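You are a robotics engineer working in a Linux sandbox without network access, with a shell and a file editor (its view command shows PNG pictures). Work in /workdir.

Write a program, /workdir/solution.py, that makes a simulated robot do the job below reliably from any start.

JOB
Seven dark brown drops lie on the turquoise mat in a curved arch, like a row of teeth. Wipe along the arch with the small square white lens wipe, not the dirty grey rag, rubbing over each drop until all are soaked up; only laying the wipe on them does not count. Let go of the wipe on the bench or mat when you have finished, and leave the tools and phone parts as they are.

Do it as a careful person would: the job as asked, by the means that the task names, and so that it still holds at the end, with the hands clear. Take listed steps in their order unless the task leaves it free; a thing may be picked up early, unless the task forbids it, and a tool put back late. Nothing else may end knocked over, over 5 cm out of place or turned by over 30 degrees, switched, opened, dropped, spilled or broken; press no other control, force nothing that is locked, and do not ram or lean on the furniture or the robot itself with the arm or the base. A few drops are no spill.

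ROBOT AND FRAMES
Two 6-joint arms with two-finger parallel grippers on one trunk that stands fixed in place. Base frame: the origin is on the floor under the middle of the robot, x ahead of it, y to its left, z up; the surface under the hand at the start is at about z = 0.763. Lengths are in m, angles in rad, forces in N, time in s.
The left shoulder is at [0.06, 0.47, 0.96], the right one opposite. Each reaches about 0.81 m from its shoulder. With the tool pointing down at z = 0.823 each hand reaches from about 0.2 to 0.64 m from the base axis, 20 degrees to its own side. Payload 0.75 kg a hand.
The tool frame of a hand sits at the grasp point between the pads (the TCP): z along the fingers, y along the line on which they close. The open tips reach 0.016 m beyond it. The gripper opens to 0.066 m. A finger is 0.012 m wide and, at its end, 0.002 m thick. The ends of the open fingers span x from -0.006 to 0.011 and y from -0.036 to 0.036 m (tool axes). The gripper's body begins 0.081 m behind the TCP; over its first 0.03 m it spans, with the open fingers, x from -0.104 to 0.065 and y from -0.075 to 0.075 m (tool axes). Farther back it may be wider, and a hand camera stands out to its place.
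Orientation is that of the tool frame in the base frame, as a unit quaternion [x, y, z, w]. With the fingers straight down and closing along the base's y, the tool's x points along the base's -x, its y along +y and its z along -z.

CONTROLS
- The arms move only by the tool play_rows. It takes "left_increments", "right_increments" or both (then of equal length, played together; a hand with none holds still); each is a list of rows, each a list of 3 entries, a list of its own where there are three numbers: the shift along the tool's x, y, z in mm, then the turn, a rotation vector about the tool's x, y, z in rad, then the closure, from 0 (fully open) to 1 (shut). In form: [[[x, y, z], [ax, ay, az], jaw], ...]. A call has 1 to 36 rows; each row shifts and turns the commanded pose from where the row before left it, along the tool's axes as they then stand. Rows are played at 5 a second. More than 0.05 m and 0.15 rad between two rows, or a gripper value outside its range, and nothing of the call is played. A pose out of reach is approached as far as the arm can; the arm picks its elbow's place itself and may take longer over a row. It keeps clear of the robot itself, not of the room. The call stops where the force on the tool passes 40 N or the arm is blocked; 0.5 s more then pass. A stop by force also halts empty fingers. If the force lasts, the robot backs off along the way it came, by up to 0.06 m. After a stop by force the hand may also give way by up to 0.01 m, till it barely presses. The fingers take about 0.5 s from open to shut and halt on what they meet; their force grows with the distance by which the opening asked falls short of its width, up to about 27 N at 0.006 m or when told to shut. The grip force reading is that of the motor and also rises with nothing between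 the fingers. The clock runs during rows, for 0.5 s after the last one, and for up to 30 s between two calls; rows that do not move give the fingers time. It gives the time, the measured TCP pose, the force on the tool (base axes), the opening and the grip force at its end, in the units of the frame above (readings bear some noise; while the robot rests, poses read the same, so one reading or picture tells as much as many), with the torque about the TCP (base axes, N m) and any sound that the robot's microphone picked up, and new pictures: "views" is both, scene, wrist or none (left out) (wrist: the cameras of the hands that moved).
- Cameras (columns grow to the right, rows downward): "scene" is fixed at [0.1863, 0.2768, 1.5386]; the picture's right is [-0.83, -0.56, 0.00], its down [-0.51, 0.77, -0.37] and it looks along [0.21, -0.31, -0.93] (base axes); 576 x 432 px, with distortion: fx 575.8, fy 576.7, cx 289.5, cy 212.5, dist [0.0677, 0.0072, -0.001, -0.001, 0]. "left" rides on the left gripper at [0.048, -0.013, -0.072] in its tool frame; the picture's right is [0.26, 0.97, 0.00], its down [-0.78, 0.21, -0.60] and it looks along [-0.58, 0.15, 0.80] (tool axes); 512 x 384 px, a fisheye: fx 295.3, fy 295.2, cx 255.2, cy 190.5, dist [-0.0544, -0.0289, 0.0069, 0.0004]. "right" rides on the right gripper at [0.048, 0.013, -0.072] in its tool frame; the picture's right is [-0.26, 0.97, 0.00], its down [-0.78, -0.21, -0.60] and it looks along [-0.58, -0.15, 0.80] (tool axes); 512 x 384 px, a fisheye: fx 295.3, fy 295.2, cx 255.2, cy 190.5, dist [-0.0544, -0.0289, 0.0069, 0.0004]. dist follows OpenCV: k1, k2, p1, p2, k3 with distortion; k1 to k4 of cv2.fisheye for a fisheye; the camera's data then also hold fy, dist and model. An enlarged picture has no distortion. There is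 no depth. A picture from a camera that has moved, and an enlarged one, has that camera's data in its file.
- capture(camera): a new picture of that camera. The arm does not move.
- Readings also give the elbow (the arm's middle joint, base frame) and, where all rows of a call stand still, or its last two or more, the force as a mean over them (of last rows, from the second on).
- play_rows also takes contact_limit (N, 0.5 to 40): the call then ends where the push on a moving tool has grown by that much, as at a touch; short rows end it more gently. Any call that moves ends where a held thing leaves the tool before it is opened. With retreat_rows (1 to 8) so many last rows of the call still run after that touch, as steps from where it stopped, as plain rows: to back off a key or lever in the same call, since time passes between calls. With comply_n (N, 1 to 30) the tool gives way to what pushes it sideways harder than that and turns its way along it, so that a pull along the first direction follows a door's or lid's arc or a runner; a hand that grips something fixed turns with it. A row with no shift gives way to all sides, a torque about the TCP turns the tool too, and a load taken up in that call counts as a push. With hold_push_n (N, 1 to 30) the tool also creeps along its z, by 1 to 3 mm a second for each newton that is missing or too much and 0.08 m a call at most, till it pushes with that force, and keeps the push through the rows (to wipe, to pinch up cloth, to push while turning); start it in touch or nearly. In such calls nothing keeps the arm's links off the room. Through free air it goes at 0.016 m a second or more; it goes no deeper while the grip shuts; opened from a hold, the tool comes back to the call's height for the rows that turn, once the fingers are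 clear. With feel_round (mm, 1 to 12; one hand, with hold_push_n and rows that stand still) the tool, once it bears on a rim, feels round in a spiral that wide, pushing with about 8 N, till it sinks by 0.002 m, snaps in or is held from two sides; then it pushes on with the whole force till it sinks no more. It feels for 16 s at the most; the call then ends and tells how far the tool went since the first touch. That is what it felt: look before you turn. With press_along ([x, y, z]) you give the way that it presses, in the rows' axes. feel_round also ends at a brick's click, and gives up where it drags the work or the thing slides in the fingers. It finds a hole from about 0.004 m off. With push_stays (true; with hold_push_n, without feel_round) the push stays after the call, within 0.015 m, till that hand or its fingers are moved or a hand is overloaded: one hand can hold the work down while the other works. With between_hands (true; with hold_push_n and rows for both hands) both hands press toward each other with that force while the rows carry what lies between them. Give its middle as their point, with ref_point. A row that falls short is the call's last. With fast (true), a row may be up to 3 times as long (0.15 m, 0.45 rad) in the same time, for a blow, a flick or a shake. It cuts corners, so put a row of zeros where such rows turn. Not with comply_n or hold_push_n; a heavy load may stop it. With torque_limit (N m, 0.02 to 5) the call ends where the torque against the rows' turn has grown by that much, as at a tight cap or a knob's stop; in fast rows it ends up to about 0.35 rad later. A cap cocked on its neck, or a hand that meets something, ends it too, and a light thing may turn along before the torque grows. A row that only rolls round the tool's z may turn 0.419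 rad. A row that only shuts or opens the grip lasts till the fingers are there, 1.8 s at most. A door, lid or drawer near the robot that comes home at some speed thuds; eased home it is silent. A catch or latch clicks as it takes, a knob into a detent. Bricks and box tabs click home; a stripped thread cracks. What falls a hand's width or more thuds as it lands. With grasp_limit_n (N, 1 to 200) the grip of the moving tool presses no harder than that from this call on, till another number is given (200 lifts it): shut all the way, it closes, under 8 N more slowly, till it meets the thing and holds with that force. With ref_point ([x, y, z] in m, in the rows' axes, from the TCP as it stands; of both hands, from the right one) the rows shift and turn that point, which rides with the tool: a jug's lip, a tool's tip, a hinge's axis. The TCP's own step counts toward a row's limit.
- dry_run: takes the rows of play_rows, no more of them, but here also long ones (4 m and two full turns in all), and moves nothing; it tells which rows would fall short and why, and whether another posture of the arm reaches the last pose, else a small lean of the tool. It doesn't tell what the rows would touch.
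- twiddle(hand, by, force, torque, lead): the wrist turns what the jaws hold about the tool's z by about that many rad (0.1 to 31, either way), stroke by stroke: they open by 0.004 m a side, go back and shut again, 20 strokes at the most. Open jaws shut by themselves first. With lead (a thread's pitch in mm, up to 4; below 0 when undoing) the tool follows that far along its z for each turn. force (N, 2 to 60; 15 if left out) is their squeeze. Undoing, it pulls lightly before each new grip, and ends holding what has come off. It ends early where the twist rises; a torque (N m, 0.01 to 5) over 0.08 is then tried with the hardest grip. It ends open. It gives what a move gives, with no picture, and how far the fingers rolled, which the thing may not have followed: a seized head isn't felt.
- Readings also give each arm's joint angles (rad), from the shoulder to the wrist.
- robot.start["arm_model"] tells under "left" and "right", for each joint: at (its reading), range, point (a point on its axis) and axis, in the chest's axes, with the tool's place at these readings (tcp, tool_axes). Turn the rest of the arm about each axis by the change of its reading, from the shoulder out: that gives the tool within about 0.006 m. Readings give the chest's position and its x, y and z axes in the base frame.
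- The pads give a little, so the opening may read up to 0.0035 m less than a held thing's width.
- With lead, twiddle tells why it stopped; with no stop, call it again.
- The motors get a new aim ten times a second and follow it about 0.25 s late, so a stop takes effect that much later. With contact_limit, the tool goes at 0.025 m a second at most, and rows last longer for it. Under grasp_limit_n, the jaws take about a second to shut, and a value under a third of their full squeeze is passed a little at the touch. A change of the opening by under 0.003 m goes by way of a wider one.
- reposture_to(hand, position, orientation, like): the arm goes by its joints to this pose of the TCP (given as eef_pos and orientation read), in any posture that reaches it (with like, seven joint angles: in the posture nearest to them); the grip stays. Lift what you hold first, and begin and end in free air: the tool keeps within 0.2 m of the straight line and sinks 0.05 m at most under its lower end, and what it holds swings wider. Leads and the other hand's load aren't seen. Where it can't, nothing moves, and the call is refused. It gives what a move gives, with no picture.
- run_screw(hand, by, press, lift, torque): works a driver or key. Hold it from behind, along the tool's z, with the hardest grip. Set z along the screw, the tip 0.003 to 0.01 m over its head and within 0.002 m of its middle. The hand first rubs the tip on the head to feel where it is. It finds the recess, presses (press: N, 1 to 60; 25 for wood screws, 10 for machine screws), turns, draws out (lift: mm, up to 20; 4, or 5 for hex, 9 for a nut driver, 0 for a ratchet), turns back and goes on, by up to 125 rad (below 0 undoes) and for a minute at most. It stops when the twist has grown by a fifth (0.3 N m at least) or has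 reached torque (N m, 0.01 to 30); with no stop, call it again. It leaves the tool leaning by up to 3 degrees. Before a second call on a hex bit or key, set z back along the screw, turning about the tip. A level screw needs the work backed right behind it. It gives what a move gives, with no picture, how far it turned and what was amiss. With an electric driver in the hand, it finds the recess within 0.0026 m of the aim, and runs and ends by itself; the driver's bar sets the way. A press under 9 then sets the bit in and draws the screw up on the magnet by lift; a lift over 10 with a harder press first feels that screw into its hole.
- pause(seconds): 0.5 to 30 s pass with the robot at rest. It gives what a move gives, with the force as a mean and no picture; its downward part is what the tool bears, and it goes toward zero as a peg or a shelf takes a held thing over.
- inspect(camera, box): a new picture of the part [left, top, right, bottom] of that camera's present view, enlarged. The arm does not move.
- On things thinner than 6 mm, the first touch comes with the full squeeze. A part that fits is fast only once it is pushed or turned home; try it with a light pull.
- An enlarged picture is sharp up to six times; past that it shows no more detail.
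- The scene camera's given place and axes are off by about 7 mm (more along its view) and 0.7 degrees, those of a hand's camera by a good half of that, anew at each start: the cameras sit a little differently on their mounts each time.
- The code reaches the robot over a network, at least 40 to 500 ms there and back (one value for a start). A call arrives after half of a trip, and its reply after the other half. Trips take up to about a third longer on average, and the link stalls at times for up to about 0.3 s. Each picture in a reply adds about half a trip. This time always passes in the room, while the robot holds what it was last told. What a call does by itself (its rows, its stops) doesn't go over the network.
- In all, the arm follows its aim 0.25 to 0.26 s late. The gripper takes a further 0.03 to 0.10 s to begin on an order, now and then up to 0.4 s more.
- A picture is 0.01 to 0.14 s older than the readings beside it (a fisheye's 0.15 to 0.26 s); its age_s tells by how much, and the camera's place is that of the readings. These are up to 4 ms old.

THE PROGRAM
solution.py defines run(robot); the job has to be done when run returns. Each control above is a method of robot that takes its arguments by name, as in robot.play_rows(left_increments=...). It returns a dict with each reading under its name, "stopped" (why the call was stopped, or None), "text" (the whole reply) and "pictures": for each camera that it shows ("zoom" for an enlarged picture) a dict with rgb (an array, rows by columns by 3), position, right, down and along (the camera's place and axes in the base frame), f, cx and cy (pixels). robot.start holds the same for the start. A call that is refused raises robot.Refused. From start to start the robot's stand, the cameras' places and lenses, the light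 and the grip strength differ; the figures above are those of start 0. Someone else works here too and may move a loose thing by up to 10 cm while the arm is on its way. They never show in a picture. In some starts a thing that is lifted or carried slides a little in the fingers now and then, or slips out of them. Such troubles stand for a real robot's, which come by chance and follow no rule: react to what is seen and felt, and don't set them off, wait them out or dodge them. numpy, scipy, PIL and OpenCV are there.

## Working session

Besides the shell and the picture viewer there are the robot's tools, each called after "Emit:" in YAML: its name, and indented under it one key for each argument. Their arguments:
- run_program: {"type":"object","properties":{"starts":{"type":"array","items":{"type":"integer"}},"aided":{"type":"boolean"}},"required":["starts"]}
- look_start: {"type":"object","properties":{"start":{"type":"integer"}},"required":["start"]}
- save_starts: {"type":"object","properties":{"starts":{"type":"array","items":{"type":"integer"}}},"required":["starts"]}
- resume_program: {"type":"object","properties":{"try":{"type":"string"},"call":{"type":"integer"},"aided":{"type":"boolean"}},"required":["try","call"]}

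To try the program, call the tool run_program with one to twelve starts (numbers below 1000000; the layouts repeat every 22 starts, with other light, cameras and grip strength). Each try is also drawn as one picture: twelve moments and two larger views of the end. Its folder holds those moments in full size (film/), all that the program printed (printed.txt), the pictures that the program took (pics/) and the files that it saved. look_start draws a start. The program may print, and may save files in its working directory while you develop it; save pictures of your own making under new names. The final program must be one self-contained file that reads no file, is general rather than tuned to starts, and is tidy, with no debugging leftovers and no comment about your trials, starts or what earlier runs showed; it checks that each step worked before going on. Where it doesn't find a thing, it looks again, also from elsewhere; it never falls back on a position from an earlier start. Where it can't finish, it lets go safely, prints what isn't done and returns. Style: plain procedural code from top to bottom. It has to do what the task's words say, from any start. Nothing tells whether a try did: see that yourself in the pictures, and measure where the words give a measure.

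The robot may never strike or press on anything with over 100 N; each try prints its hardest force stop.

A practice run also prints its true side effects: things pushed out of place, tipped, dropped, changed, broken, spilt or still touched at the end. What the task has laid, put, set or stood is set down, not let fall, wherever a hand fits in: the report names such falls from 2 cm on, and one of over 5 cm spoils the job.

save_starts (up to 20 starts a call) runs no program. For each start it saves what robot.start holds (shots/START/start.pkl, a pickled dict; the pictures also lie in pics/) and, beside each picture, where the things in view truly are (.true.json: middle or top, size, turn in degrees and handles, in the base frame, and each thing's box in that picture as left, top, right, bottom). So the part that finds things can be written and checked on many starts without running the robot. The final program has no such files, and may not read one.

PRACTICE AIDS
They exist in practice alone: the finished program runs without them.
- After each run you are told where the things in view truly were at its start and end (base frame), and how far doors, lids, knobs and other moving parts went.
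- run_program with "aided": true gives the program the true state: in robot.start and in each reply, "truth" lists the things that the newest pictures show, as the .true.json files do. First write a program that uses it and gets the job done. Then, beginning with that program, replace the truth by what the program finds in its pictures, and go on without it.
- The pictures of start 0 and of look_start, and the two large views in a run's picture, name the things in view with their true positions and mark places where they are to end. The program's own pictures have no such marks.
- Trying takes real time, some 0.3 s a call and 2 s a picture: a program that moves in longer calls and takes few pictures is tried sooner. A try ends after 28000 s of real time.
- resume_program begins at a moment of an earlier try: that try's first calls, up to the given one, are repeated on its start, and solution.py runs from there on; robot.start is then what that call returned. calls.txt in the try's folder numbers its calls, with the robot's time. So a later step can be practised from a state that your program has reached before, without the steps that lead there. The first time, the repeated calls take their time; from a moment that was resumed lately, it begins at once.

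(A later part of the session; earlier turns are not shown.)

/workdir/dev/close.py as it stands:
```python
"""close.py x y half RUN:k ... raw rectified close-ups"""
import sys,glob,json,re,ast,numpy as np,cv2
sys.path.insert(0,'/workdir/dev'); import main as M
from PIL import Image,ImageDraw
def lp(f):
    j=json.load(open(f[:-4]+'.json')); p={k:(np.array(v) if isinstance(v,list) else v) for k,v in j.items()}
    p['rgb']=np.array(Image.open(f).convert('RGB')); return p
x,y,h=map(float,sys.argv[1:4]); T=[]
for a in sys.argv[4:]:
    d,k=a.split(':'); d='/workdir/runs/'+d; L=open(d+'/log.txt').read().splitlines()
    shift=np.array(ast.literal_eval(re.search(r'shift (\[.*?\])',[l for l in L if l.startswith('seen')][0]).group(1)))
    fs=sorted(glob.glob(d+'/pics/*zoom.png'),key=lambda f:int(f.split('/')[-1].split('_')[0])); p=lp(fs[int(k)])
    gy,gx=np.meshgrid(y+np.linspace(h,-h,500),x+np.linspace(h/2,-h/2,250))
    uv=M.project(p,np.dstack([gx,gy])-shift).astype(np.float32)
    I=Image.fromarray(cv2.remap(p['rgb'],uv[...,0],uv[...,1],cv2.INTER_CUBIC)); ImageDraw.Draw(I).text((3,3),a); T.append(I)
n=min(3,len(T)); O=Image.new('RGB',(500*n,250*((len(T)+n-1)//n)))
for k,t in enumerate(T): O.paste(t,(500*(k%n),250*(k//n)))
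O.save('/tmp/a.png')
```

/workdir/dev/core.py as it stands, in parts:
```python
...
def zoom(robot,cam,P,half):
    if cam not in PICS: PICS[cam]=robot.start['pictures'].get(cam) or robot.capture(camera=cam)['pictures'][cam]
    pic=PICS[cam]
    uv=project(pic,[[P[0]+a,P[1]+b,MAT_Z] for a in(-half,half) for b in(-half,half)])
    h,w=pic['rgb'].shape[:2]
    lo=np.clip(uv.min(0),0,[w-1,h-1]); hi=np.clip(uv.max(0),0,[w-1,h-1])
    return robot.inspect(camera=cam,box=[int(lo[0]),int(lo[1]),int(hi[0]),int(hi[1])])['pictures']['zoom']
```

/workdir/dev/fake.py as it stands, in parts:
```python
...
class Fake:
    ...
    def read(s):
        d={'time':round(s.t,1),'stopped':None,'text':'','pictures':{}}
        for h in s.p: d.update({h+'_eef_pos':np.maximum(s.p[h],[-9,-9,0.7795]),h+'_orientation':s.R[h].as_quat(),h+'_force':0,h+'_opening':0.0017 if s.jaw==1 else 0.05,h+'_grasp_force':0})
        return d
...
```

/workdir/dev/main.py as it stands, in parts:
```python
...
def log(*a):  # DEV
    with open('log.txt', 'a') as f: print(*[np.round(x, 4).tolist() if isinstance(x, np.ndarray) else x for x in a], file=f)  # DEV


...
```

Emit:
run_program:
  starts: [1,4,10,13]

```text
start 1: the program ran to its end; ended at 291 s after 115 calls; force stops 1, the hardest at 40 N; side effects: none; picture: runs/038_start1/film.png
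truly, at the start (base frame, m): lens wipe middle [0.34, 0.24, 0.764], its own corners [[0.315, 0.292, 0.767], [0.293, 0.207, 0.763], [0.365, 0.189, 0.764], [0.386, 0.274, 0.766]], 100% lying open; steel spatula middle [0.308, -0.054, 0.765], turned 54.0 degrees; black tweezers arm middle [0.346, -0.049, 0.767], turned to 3.0 degrees (shut 3.0, open 0.0); black tweezers middle [0.353, -0.045, 0.764], turned 29.0 degrees; glue syringe plunger middle [0.367, -0.057, 0.766], slid to 0.0 (shut 0.0, open 0.019); glue syringe middle [0.399, -0.039, 0.766], turned -150.0 degrees; glue crumb middle [0.297, -0.119, 0.764], turned -90.0 degrees; steel spudger middle [0.392, -0.08, 0.766], turned 23.0 degrees; tape scrap middle [0.44, -0.014, 0.763], turned -90.0 degrees; flux syringe plunger middle [0.337, -0.14, 0.766], slid to 0.0 (shut 0.0, open 0.019); flux syringe middle [0.374, -0.129, 0.766], turned -164.0 degrees; crumpled tape middle [0.469, 0.019, 0.773], turned -91.0 degrees; memory card middle [0.461, 0.066, 0.763], turned -90.0 degrees; plastic disc middle [0.441, 0.12, 0.763], turned -90.0 degrees; spray pump middle [0.585, 0.427, 0.924], slid to -0.0 (shut 0.0, open 0.006); thermal pad middle [0.479, 0.072, 0.768], turned -90.0 degrees
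truly, at the end (base frame, m): lens wipe middle [0.322, 0.235, 0.764], its own corners [[0.308, 0.242, 0.765], [0.321, 0.235, 0.764], [0.319, 0.234, 0.763], [0.306, 0.236, 0.763]], 8% lying open; laminator lid middle [0.386, 0.602, 0.861], turned to -0.0 degrees (shut 0.0, open 100.0); new screen middle [0.392, 0.38, 0.769], turned -178.0 degrees; open phone frame middle [0.385, 0.378, 0.765], turned 179.0 degrees; backlight panel middle [0.376, 0.375, 0.761], turned -177.0 degrees; contact strip middle [0.293, 0.427, 0.76], turned -90.0 degrees; tape wad middle [0.291, 0.442, 0.761], turned -90.0 degrees; contact strip middle [0.288, 0.429, 0.76], turned -90.0 degrees; film tab middle [0.347, 0.336, 0.76], turned -90.0 degrees; hash key middle [0.502, 0.417, 0.774], slid to -0.0 (shut 0.0, open 0.001); vacuum laminator middle [0.385, 0.602, 0.806], turned -90.0 degrees; foil scrap middle [0.482, 0.439, 0.76], turned -90.0 degrees; plastic spacer middle [0.487, 0.449, 0.761], turned -90.0 degrees; side key middle [0.397, 0.287, 0.766], turned -90.0 degrees; keypad phone middle [0.511, 0.374, 0.767], turned -94.0 degrees; alcohol spray bottle middle [0.585, 0.427, 0.835], turned -90.0 degrees
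truly, parts that move: black tweezers arm turns from 3 (shut) to 0 (open) degrees: 3 at the start, 3 to 3 on the way, 3 at the end; glue syringe plunger slides from 0 (shut) to 19 (open) mm: 0 at the start, 0 to 0 on the way, 0 at the end; flux syringe plunger slides from 0 (shut) to 19 (open) mm: 0 at the start, 0 to 0 on the way, 0 at the end; spray pump slides from 0 (shut) to 6 (open) mm: -0 at the start, -0 to -0 on the way, -0 at the end; laminator lid turns from 0 (shut) to 100 (open) degrees: -0 at the start, -0 to -0 on the way, -0 at the end; three key slides from 0 (shut) to 1 (open) mm: -0 at the start, -0 to -0 on the way, -0 at the end; six key slides from 0 (shut) to 1 (open) mm: -0 at the start, -0 to -0 on the way, -0 at the end; nine key slides from 0 (shut) to 1 (open) mm: -0 at the start, -0 to -0 on the way, -0 at the end

start 4: the program ran to its end; ended at 273 s after 118 calls; force stops 1, the hardest at 40 N; side effects: none; picture: runs/038_start4/film.png
truly, at the start (base frame, m): lens wipe middle [0.34, 0.24, 0.764], its own corners [[0.315, 0.292, 0.767], [0.293, 0.206, 0.763], [0.365, 0.189, 0.764], [0.386, 0.274, 0.766]], 100% lying open; laminator lid middle [0.386, 0.602, 0.861], turned to -0.0 degrees (shut 0.0, open 100.0); spray pump middle [0.585, 0.427, 0.924], slid to -0.0 (shut 0.0, open 0.006); laminator power switch middle [0.247, 0.575, 0.809], turned to -12.0 degrees (shut -12.0, open 12.0); vacuum laminator middle [0.385, 0.602, 0.806], turned -90.0 degrees; tape wad middle [0.291, 0.442, 0.761], turned -90.0 degrees; contact strip middle [0.294, 0.427, 0.76], turned -90.0 degrees; steel spatula middle [0.308, -0.054, 0.765], turned 54.0 degrees; contact strip middle [0.288, 0.429, 0.76], turned -90.0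 degrees; black tweezers arm middle [0.346, -0.049, 0.767], turned to 3.0 degrees (shut 3.0, open 0.0); new screen middle [0.393, 0.38, 0.769], turned -178.0 degrees; black tweezers middle [0.353, -0.045, 0.764], turned 29.0 degrees; laminator start button middle [0.251, 0.62, 0.81], slid to -0.0 (shut 0.0, open 0.002); open phone frame middle [0.385, 0.378, 0.765], turned 179.0 degrees; glue syringe plunger middle [0.367, -0.058, 0.766], slid to 0.0 (shut 0.0, open 0.019); backlight panel middle [0.377, 0.375, 0.761], turned -177.0 degrees
truly, at the end (base frame, m): lens wipe middle [0.344, 0.233, 0.764], its own corners [[0.339, 0.233, 0.766], [0.331, 0.228, 0.763], [0.346, 0.221, 0.763], [0.343, 0.236, 0.764]], 8% lying open; laminator lid middle [0.386, 0.602, 0.861], turned to -0.0 degrees (shut 0.0, open 100.0); spray pump middle [0.585, 0.427, 0.924], slid to -0.0 (shut 0.0, open 0.006); new screen middle [0.393, 0.38, 0.769], turned -178.0 degrees; open phone frame middle [0.385, 0.378, 0.765], turned 179.0 degrees; backlight panel middle [0.377, 0.375, 0.761], turned -177.0 degrees; contact strip middle [0.294, 0.427, 0.76], turned -90.0 degrees; tape wad middle [0.291, 0.442, 0.761], turned -90.0 degrees; contact strip middle [0.288, 0.429, 0.76], turned -90.0 degrees; film tab middle [0.347, 0.336, 0.76], turned -90.0 degrees; nine key middle [0.501, 0.411, 0.774], slid to -0.0 (shut 0.0, open 0.001); six key middle [0.501, 0.404, 0.774], slid to -0.0 (shut 0.0, open 0.001); three key middle [0.5, 0.397, 0.774], slid to -0.0 (shut 0.0, open 0.001); hash key middle [0.502, 0.417, 0.774], slid to -0.0 (shut 0.0, open 0.001); foil scrap middle [0.482, 0.439, 0.76], turned -90.0 degrees; vacuum laminator middle [0.385, 0.602, 0.806], turned -90.0 degrees
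truly, parts that move: laminator lid turns from 0 (shut) to 100 (open) degrees: -0 at the start, -0 to -0 on the way, -0 at the end; spray pump slides from 0 (shut) to 6 (open) mm: -0 at the start, -0 to -0 on the way, -0 at the end; laminator power switch turns from -12 (shut) to 12 (open) degrees: -12 at the start, -12 to -12 on the way, -12 at the end; black tweezers arm turns from 3 (shut) to 0 (open) degrees: 3 at the start, 3 to 3 on the way, 3 at the end; laminator start button slides from 0 (shut) to 2 (open) mm: -0 at the start, -0 to -0 on the way, -0 at the end; glue syringe plunger slides from 0 (shut) to 19 (open) mm: 0 at the start, 0 to 0 on the way, 0 at the end; nine key slides from 0 (shut) to 1 (open) mm: -0 at the start, -0 to -0 on the way, -0 at the end; six key slides from 0 (shut) to 1 (open) mm: -0 at the start, -0 to -0 on the way, -0 at the end

start 10: the program ran to its end; ended at 288 s after 134 calls; force stops 0; side effects: none; picture: runs/038_start10/film.png
truly, at the start (base frame, m): lens wipe middle [0.34, 0.24, 0.764], its own corners [[0.315, 0.292, 0.767], [0.293, 0.206, 0.763], [0.365, 0.189, 0.764], [0.386, 0.274, 0.766]], 100% lying open; laminator lid middle [0.386, 0.602, 0.861], turned to -0.0 degrees (shut 0.0, open 100.0); steel spatula middle [0.308, -0.054, 0.765], turned 54.0 degrees; black tweezers arm middle [0.346, -0.049, 0.767], turned to 3.0 degrees (shut 3.0, open 0.0); black tweezers middle [0.353, -0.045, 0.764], turned 29.0 degrees; glue syringe plunger middle [0.367, -0.058, 0.766], slid to 0.0 (shut 0.0, open 0.019); glue syringe middle [0.399, -0.039, 0.766], turned -150.0 degrees; vacuum laminator middle [0.385, 0.602, 0.806], turned -90.0 degrees; laminator power switch middle [0.247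, 0.575, 0.809], turned to -12.0 degrees (shut -12.0, open 12.0); tape wad middle [0.291, 0.442, 0.761], turned -90.0 degrees; new screen middle [0.393, 0.38, 0.769], turned -178.0 degrees; glue crumb middle [0.297, -0.119, 0.764], turned -90.0 degrees; steel spudger middle [0.392, -0.08, 0.766], turned 23.0 degrees; open phone frame middle [0.385, 0.378, 0.765], turned 179.0 degrees; tape scrap middle [0.44, -0.014, 0.763], turned -90.0 degrees; backlight panel middle [0.377, 0.375, 0.761], turned -177.0 degrees
truly, at the end (base frame, m): lens wipe middle [0.34, 0.235, 0.765], its own corners [[0.315, 0.23, 0.764], [0.336, 0.232, 0.763], [0.338, 0.239, 0.763], [0.334, 0.235, 0.763]], 10% lying open; laminator lid middle [0.386, 0.602, 0.861], turned to -0.0 degrees (shut 0.0, open 100.0); new screen middle [0.393, 0.38, 0.769], turned -178.0 degrees; open phone frame middle [0.385, 0.378, 0.765], turned 179.0 degrees; backlight panel middle [0.377, 0.375, 0.761], turned -177.0 degrees; contact strip middle [0.294, 0.427, 0.76], turned -90.0 degrees; tape wad middle [0.291, 0.442, 0.761], turned -90.0 degrees; contact strip middle [0.288, 0.429, 0.76], turned -90.0 degrees; film tab middle [0.347, 0.336, 0.76], turned -90.0 degrees; vacuum laminator middle [0.385, 0.602, 0.806], turned -90.0 degrees; side key middle [0.397, 0.287, 0.766], turned -90.0 degrees; keypad phone middle [0.511, 0.374, 0.767], turned -94.0 degrees; frame clip middle [0.441, 0.277, 0.765], turned -90.0 degrees; alcohol spray bottle middle [0.585, 0.427, 0.835], turned -90.0 degrees; charging port flex middle [0.434, 0.266, 0.766], turned -118.0 degrees; data plug middle [0.291, -0.181, 0.768], turned 165.0 degrees
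truly, parts that move: laminator lid turns from 0 (shut) to 100 (open) degrees: -0 at the start, -0 to -0 on the way, -0 at the end; black tweezers arm turns from 3 (shut) to 0 (open) degrees: 3 at the start, 3 to 3 on the way, 3 at the end; glue syringe plunger slides from 0 (shut) to 19 (open) mm: 0 at the start, 0 to 0 on the way, 0 at the end; laminator power switch turns from -12 (shut) to 12 (open) degrees: -12 at the start, -12 to -12 on the way, -12 at the end; spray pump slides from 0 (shut) to 6 (open) mm: -0 at the start, -0 to -0 on the way, -0 at the end; flux syringe plunger slides from 0 (shut) to 19 (open) mm: 0 at the start, 0 to 0 on the way, 0 at the end; steel tweezers arm turns from 3 (shut) to 0 (open) degrees: 3 at the start, 3 to 3 on the way, 3 at the end

start 13: the program ran to its end; ended at 253 s after 117 calls; force stops 4, the hardest at 48 N; side effects: none; picture: runs/038_start13/film.png
truly, at the start (base frame, m): lens wipe middle [0.34, 0.24, 0.764], its own corners [[0.315, 0.292, 0.767], [0.293, 0.206, 0.763], [0.365, 0.189, 0.764], [0.386, 0.274, 0.766]], 100% lying open; laminator lid middle [0.386, 0.602, 0.861], turned to -0.0 degrees (shut 0.0, open 100.0); black tweezers arm middle [0.346, -0.049, 0.767], turned to 3.0 degrees (shut 3.0, open 0.0); glue syringe plunger middle [0.367, -0.058, 0.766], slid to 0.0 (shut 0.0, open 0.019); glue syringe middle [0.399, -0.039, 0.766], turned -150.0 degrees; black tweezers middle [0.353, -0.045, 0.764], turned 29.0 degrees; steel spatula middle [0.308, -0.054, 0.765], turned 54.0 degrees; steel spudger middle [0.392, -0.08, 0.766], turned 23.0 degrees; tape scrap middle [0.44, -0.014, 0.763], turned -90.0 degrees; crumpled tape middle [0.469, 0.019, 0.773],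 turned -91.0 degrees; polariser film middle [0.478, -0.028, 0.769], turned -90.0 degrees; flux syringe middle [0.374, -0.129, 0.766], turned -164.0 degrees; vacuum laminator middle [0.385, 0.602, 0.806], turned -90.0 degrees; glue crumb middle [0.297, -0.119, 0.764], turned -90.0 degrees; laminator power switch middle [0.247, 0.575, 0.809], turned to -12.0 degrees (shut -12.0, open 12.0); flux syringe plunger middle [0.337, -0.14, 0.766], slid to 0.0 (shut 0.0, open 0.019)
truly, at the end (base frame, m): lens wipe middle [0.331, 0.224, 0.765], its own corners [[0.307, 0.228, 0.763], [0.329, 0.224, 0.764], [0.352, 0.222, 0.763], [0.32, 0.225, 0.763]], 9% lying open; laminator lid middle [0.386, 0.602, 0.861], turned to -0.0 degrees (shut 0.0, open 100.0); new screen middle [0.393, 0.38, 0.769], turned -178.0 degrees; spray pump middle [0.585, 0.427, 0.924], slid to -0.0 (shut 0.0, open 0.006); open phone frame middle [0.385, 0.378, 0.765], turned 179.0 degrees; backlight panel middle [0.377, 0.375, 0.761], turned -177.0 degrees; contact strip middle [0.294, 0.427, 0.76], turned -90.0 degrees; tape wad middle [0.291, 0.442, 0.761], turned -90.0 degrees; contact strip middle [0.288, 0.429, 0.76], turned -90.0 degrees; film tab middle [0.347, 0.336, 0.76], turned -90.0 degrees; nine key middle [0.501, 0.411, 0.774], slid to -0.0 (shut 0.0, open 0.001); six key middle [0.501, 0.404, 0.774], slid to -0.0 (shut 0.0, open 0.001); three key middle [0.5, 0.397, 0.774], slid to -0.0 (shut 0.0, open 0.001); vacuum laminator middle [0.385, 0.602, 0.806], turned -90.0 degrees; foil scrap middle [0.482, 0.439, 0.76], turned -90.0 degrees; plastic spacer middle [0.487, 0.449, 0.761], turned -90.0 degrees
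truly, parts that move: laminator lid turns from 0 (shut) to 100 (open) degrees: -0 at the start, -0 to -0 on the way, -0 at the end; black tweezers arm turns from 3 (shut) to 0 (open) degrees: 3 at the start, 3 to 3 on the way, 3 at the end; glue syringe plunger slides from 0 (shut) to 19 (open) mm: 0 at the start, 0 to 0 on the way, 0 at the end; laminator power switch turns from -12 (shut) to 12 (open) degrees: -12 at the start, -12 to -12 on the way, -12 at the end; flux syringe plunger slides from 0 (shut) to 19 (open) mm: 0 at the start, 0 to 0 on the way, 0 at the end; spray pump slides from 0 (shut) to 6 (open) mm: -0 at the start, -0 to -0 on the way, -0 at the end; laminator start button slides from 0 (shut) to 2 (open) mm: -0 at the start, -0 to -0 on the way, -0 at the end; nine key slides from 0 (shut) to 1 (open) mm: -0 at the start, -0 to -0 on the way, -0 at the end
```

```bash
cd /workdir; cat > dev/sum.py <<'E'
import sys,re,glob
for d in sorted(glob.glob('/workdir/runs/%s_*'%sys.argv[1]),key=lambda d:int(d.split('start')[1])):
    L=open(d+'/log.txt').read().splitlines()
    print(d.split('/')[-1],[l for l in L if l.startswith('variant')],'pinches',sum(l.startswith('PINCH') for l in L),'areas',[int(l.split()[2]) for l in L if l.startswith('SURVEY')],[l for l in L if l.startswith(('lying','put','arch r'))])
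    S=[l for l in L if l.startswith('SURVEY')]
    if S: print('     ',S[-1][:230])
    for l in L:
        if 'stopped' in l or 'REACH' in l: print('     ',l[:150])
E
python dev/sum.py 038; python dev/ov.py 038_start1:2:8:2 038_start4:2:8:2 038_start10:2:8:2 038_start13:2:8:2 >/dev/null
```

```text
038_start1 ['variant 0'] pinches 1 areas [393, 156, 103, 79, 6, 0] ['arch rubbed True', 'lying 263.75', 'put down True']
      SURVEY area 0 []
          3  t 283.0 [0.3478, 0.2382, 0.7805] [3.0, -5.0, -6.0] [-0.0, -0.0, 0.0] F [2.0, -0.3, 1.4] open 0.0255 stopped in row 1 (left hand): the force on 
038_start4 ['variant 1'] pinches 1 areas [275, 223, 175, 115, 129, 98] ['arch rubbed True', 'lying 241.75', 'put down True']
      SURVEY area 98 [(26, 0.333, 0.176), (19, 0.387, 0.075), (14, 0.337, 0.048), (13, 0.384, 0.042), (10, 0.325, 0.158), (9, 0.403, 0.122), (6, 0.371, 0.09)]
          24  t 118.0 [0.3009, 0.0809, 0.778] [76.0, -72.0, -4.0] [-0.08, -0.05, -0.76] F [11.3, -17.7, -0.3] open 0.0005 stopped in row 17 (left hand): the
038_start10 ['variant 2'] pinches 3 areas [337, 227, 137, 180, 193, 167] ['arch rubbed True', 'lying 273.5', 'put down True']
      SURVEY area 167 [(82, 0.405, 0.116), (25, 0.296, 0.054), (23, 0.327, 0.115), (23, 0.358, 0.114), (8, 0.415, 0.095), (6, 0.364, 0.033)]
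038_start13 ['variant 3'] pinches 2 areas [309, 241, 197, 157, 161, 172] ['arch rubbed True', 'lying 250.24999999999997', 'put down True']
      SURVEY area 172 [(74, 0.397, 0.046), (45, 0.335, 0.084), (42, 0.364, 0.027), (10, 0.379, 0.062)]
          20  t 107.1 [0.321, 0.0628, 0.7818] [74.0, -51.0, -2.0] [-0.11, -0.08, -0.58] F [1.7, -4.2, 1.3] open 0.002 stopped in row 19 (left hand): the for
          6  t 150.7 [0.3372, 0.028, 0.7867] [-67.0, -55.0, -6.0] [-0.03, -0.01, -2.44] F [6.6, -11.4, 0.1] open 0.002 stopped in row 5 (left hand): the for
          19  t 154.3 [0.3352, 0.1057, 0.8334] [1.0, 174.0, 21.0] [-0.7, 0.0, 0.0] F [-9.9, 11.7, 0.4] open 0.002 stopped in row 8 (left hand): the force on
          3  t 244.7 [0.3475, 0.2334, 0.7805] [4.0, -1.0, -6.0] [-0.0, -0.0, 0.0] F [-0.3, -0.5, 2.4] open 0.0235 stopped in row 1 (left hand): the force on
```

View /tmp/o.png

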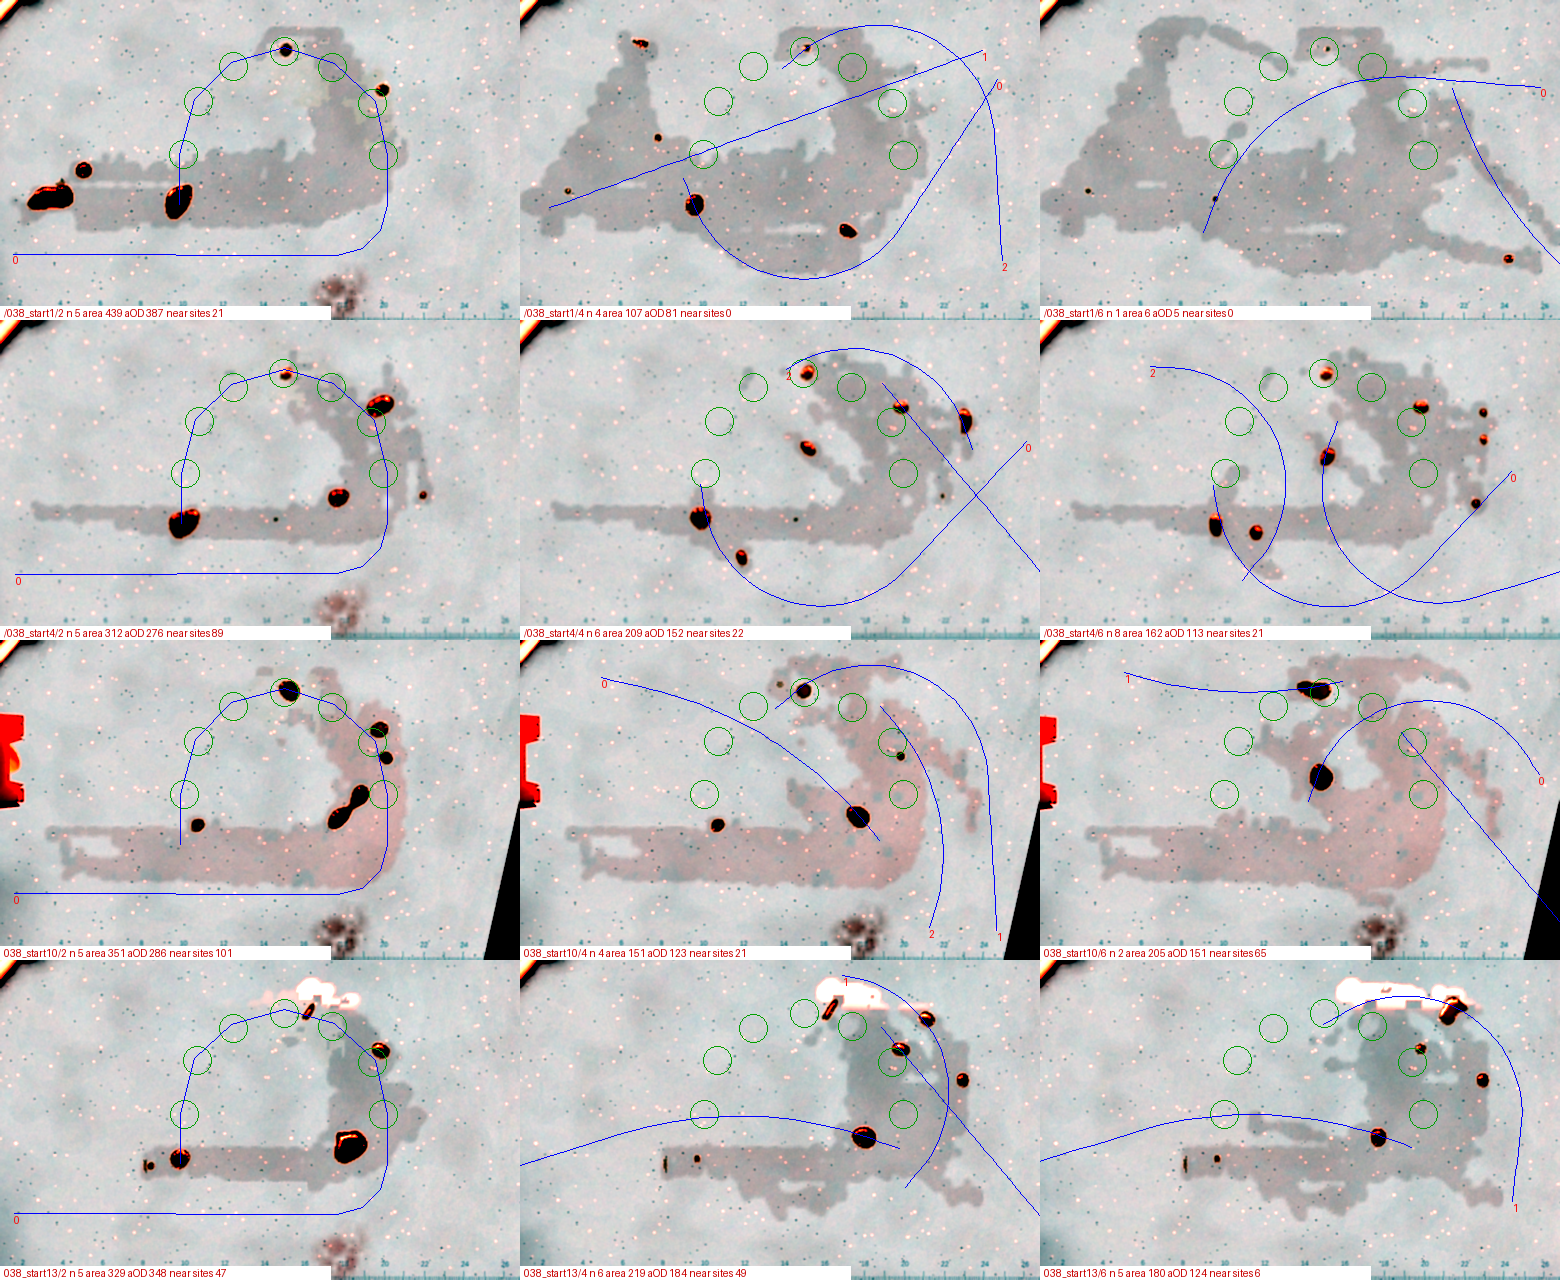

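```bash
cd /workdir; python dev/close.py 0.345 0.115 0.14 038_start1:-1; python - <<'E'
from PIL import Image; import glob
fs=sorted(glob.glob('/workdir/runs/038_start1/pics/*zoom.png'),key=lambda f:int(f.split('/')[-1].split('_')[0]))
a=Image.open(fs[-1]); print(a.size)
fl=sorted(glob.glob('/workdir/runs/038_start1/pics/*_left.png'),key=lambda f:int(f.split('/')[-1].split('_')[0]))
O=Image.new('RGB',(a.size[0]+512,max(a.size[1],384))); O.paste(a,(0,0)); O.paste(Image.open(fl[-1]),(a.size[0],0)); O.save('/tmp/a.png')
E
grep -E "SURVEY|STROKE" runs/038_start1/log.txt | cut -c1-200; grep -B3 -A3 "stopped" runs/038_start1/log.txt | cut -c1-200
```

```text
(576, 435)
SURVEY area 393 [(206, 0.324, 0.23), (151, 0.322, 0.167), (20, 0.377, 0.065), (16, 0.398, 0.113)]
STROKE [0.3236, 0.2304] 206 to [0.4236, 0.1998] cost 200.7
STROKE [0.3218, 0.1671] 151 to [0.385, 0.0155] cost 85.5
STROKE [0.3773, 0.065] 20 to [0.2778, -0.0186] cost 7.9
SURVEY area 156 [(73, 0.319, 0.169), (34, 0.323, 0.227), (16, 0.397, 0.113), (15, 0.377, 0.066), (10, 0.401, 0.196), (8, 0.308, 0.094)]
STROKE [0.3191, 0.169] 73 to [0.3823, 0.0174] cost 42.4
STROKE [0.3234, 0.2271] 34 to [0.3969, 0.0251] cost 49.4
STROKE [0.3975, 0.1134] 16 to [0.2919, 0.0151] cost 12.5
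SURVEY area 103 [(59, 0.32, 0.169), (30, 0.307, 0.093), (10, 0.401, 0.195), (4, 0.354, 0.187)]
STROKE [0.32, 0.1689] 59 to [0.3831, 0.0173] cost 41.9
STROKE [0.3069, 0.0927] 30 to [0.2821, -0.0229] cost 22.2
STROKE [0.4008, 0.1954] 10 to [0.3455, 0.091] cost 7.4
SURVEY area 79 [(52, 0.32, 0.169), (27, 0.364, 0.045)]
STROKE [0.3203, 0.1689] 52 to [0.3786, 0.0057] cost 42.7
STROKE [0.3639, 0.0448] 27 to [0.2765, -0.0198] cost 7.1
SURVEY area 6 [(6, 0.293, 0.022)]
STROKE [0.293, 0.022] 6 to [0.3872, 0.0121] cost 8.0
SURVEY area 0 []
    5  t 279.0 [0.3221, 0.2367, 0.7809] [3.0, -2.0, -7.0] [-0.0, -0.0, 0.0] F [-13.9, 9.5, 13.6] open 0.0012   
    6  t 280.8 [0.3452, 0.2326, 0.7808] [5.0, 1.0, -7.0] [-0.0, -0.0, 0.0] F [-17.3, 8.6, 11.7] open 0.0012   
    3  t 282.2 [0.3465, 0.2334, 0.7801] [4.0, 0.0, -6.0] [-0.0, -0.0, 0.0] F [-9.5, 5.1, 10.1] open 0.0132   
    3  t 283.0 [0.3478, 0.2382, 0.7805] [3.0, -5.0, -6.0] [-0.0, -0.0, 0.0] F [2.0, -0.3, 1.4] open 0.0255 stopped in row 1 (left hand): the force on the tool passed i  
    3  t 284.2 [0.3503, 0.236, 0.7861] [5.0, -2.0, 8.0] [0.0, 0.0, 0.0] F [-4.9, 2.7, -7.8] open 0.0326   
    3  t 285.4 [0.3638, 0.2364, 0.8222] [6.0, -2.0, 12.0] [0.0, 0.0, 0.0] F [-2.6, 0.4, -9.3] open 0.066   
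lying 263.75
```

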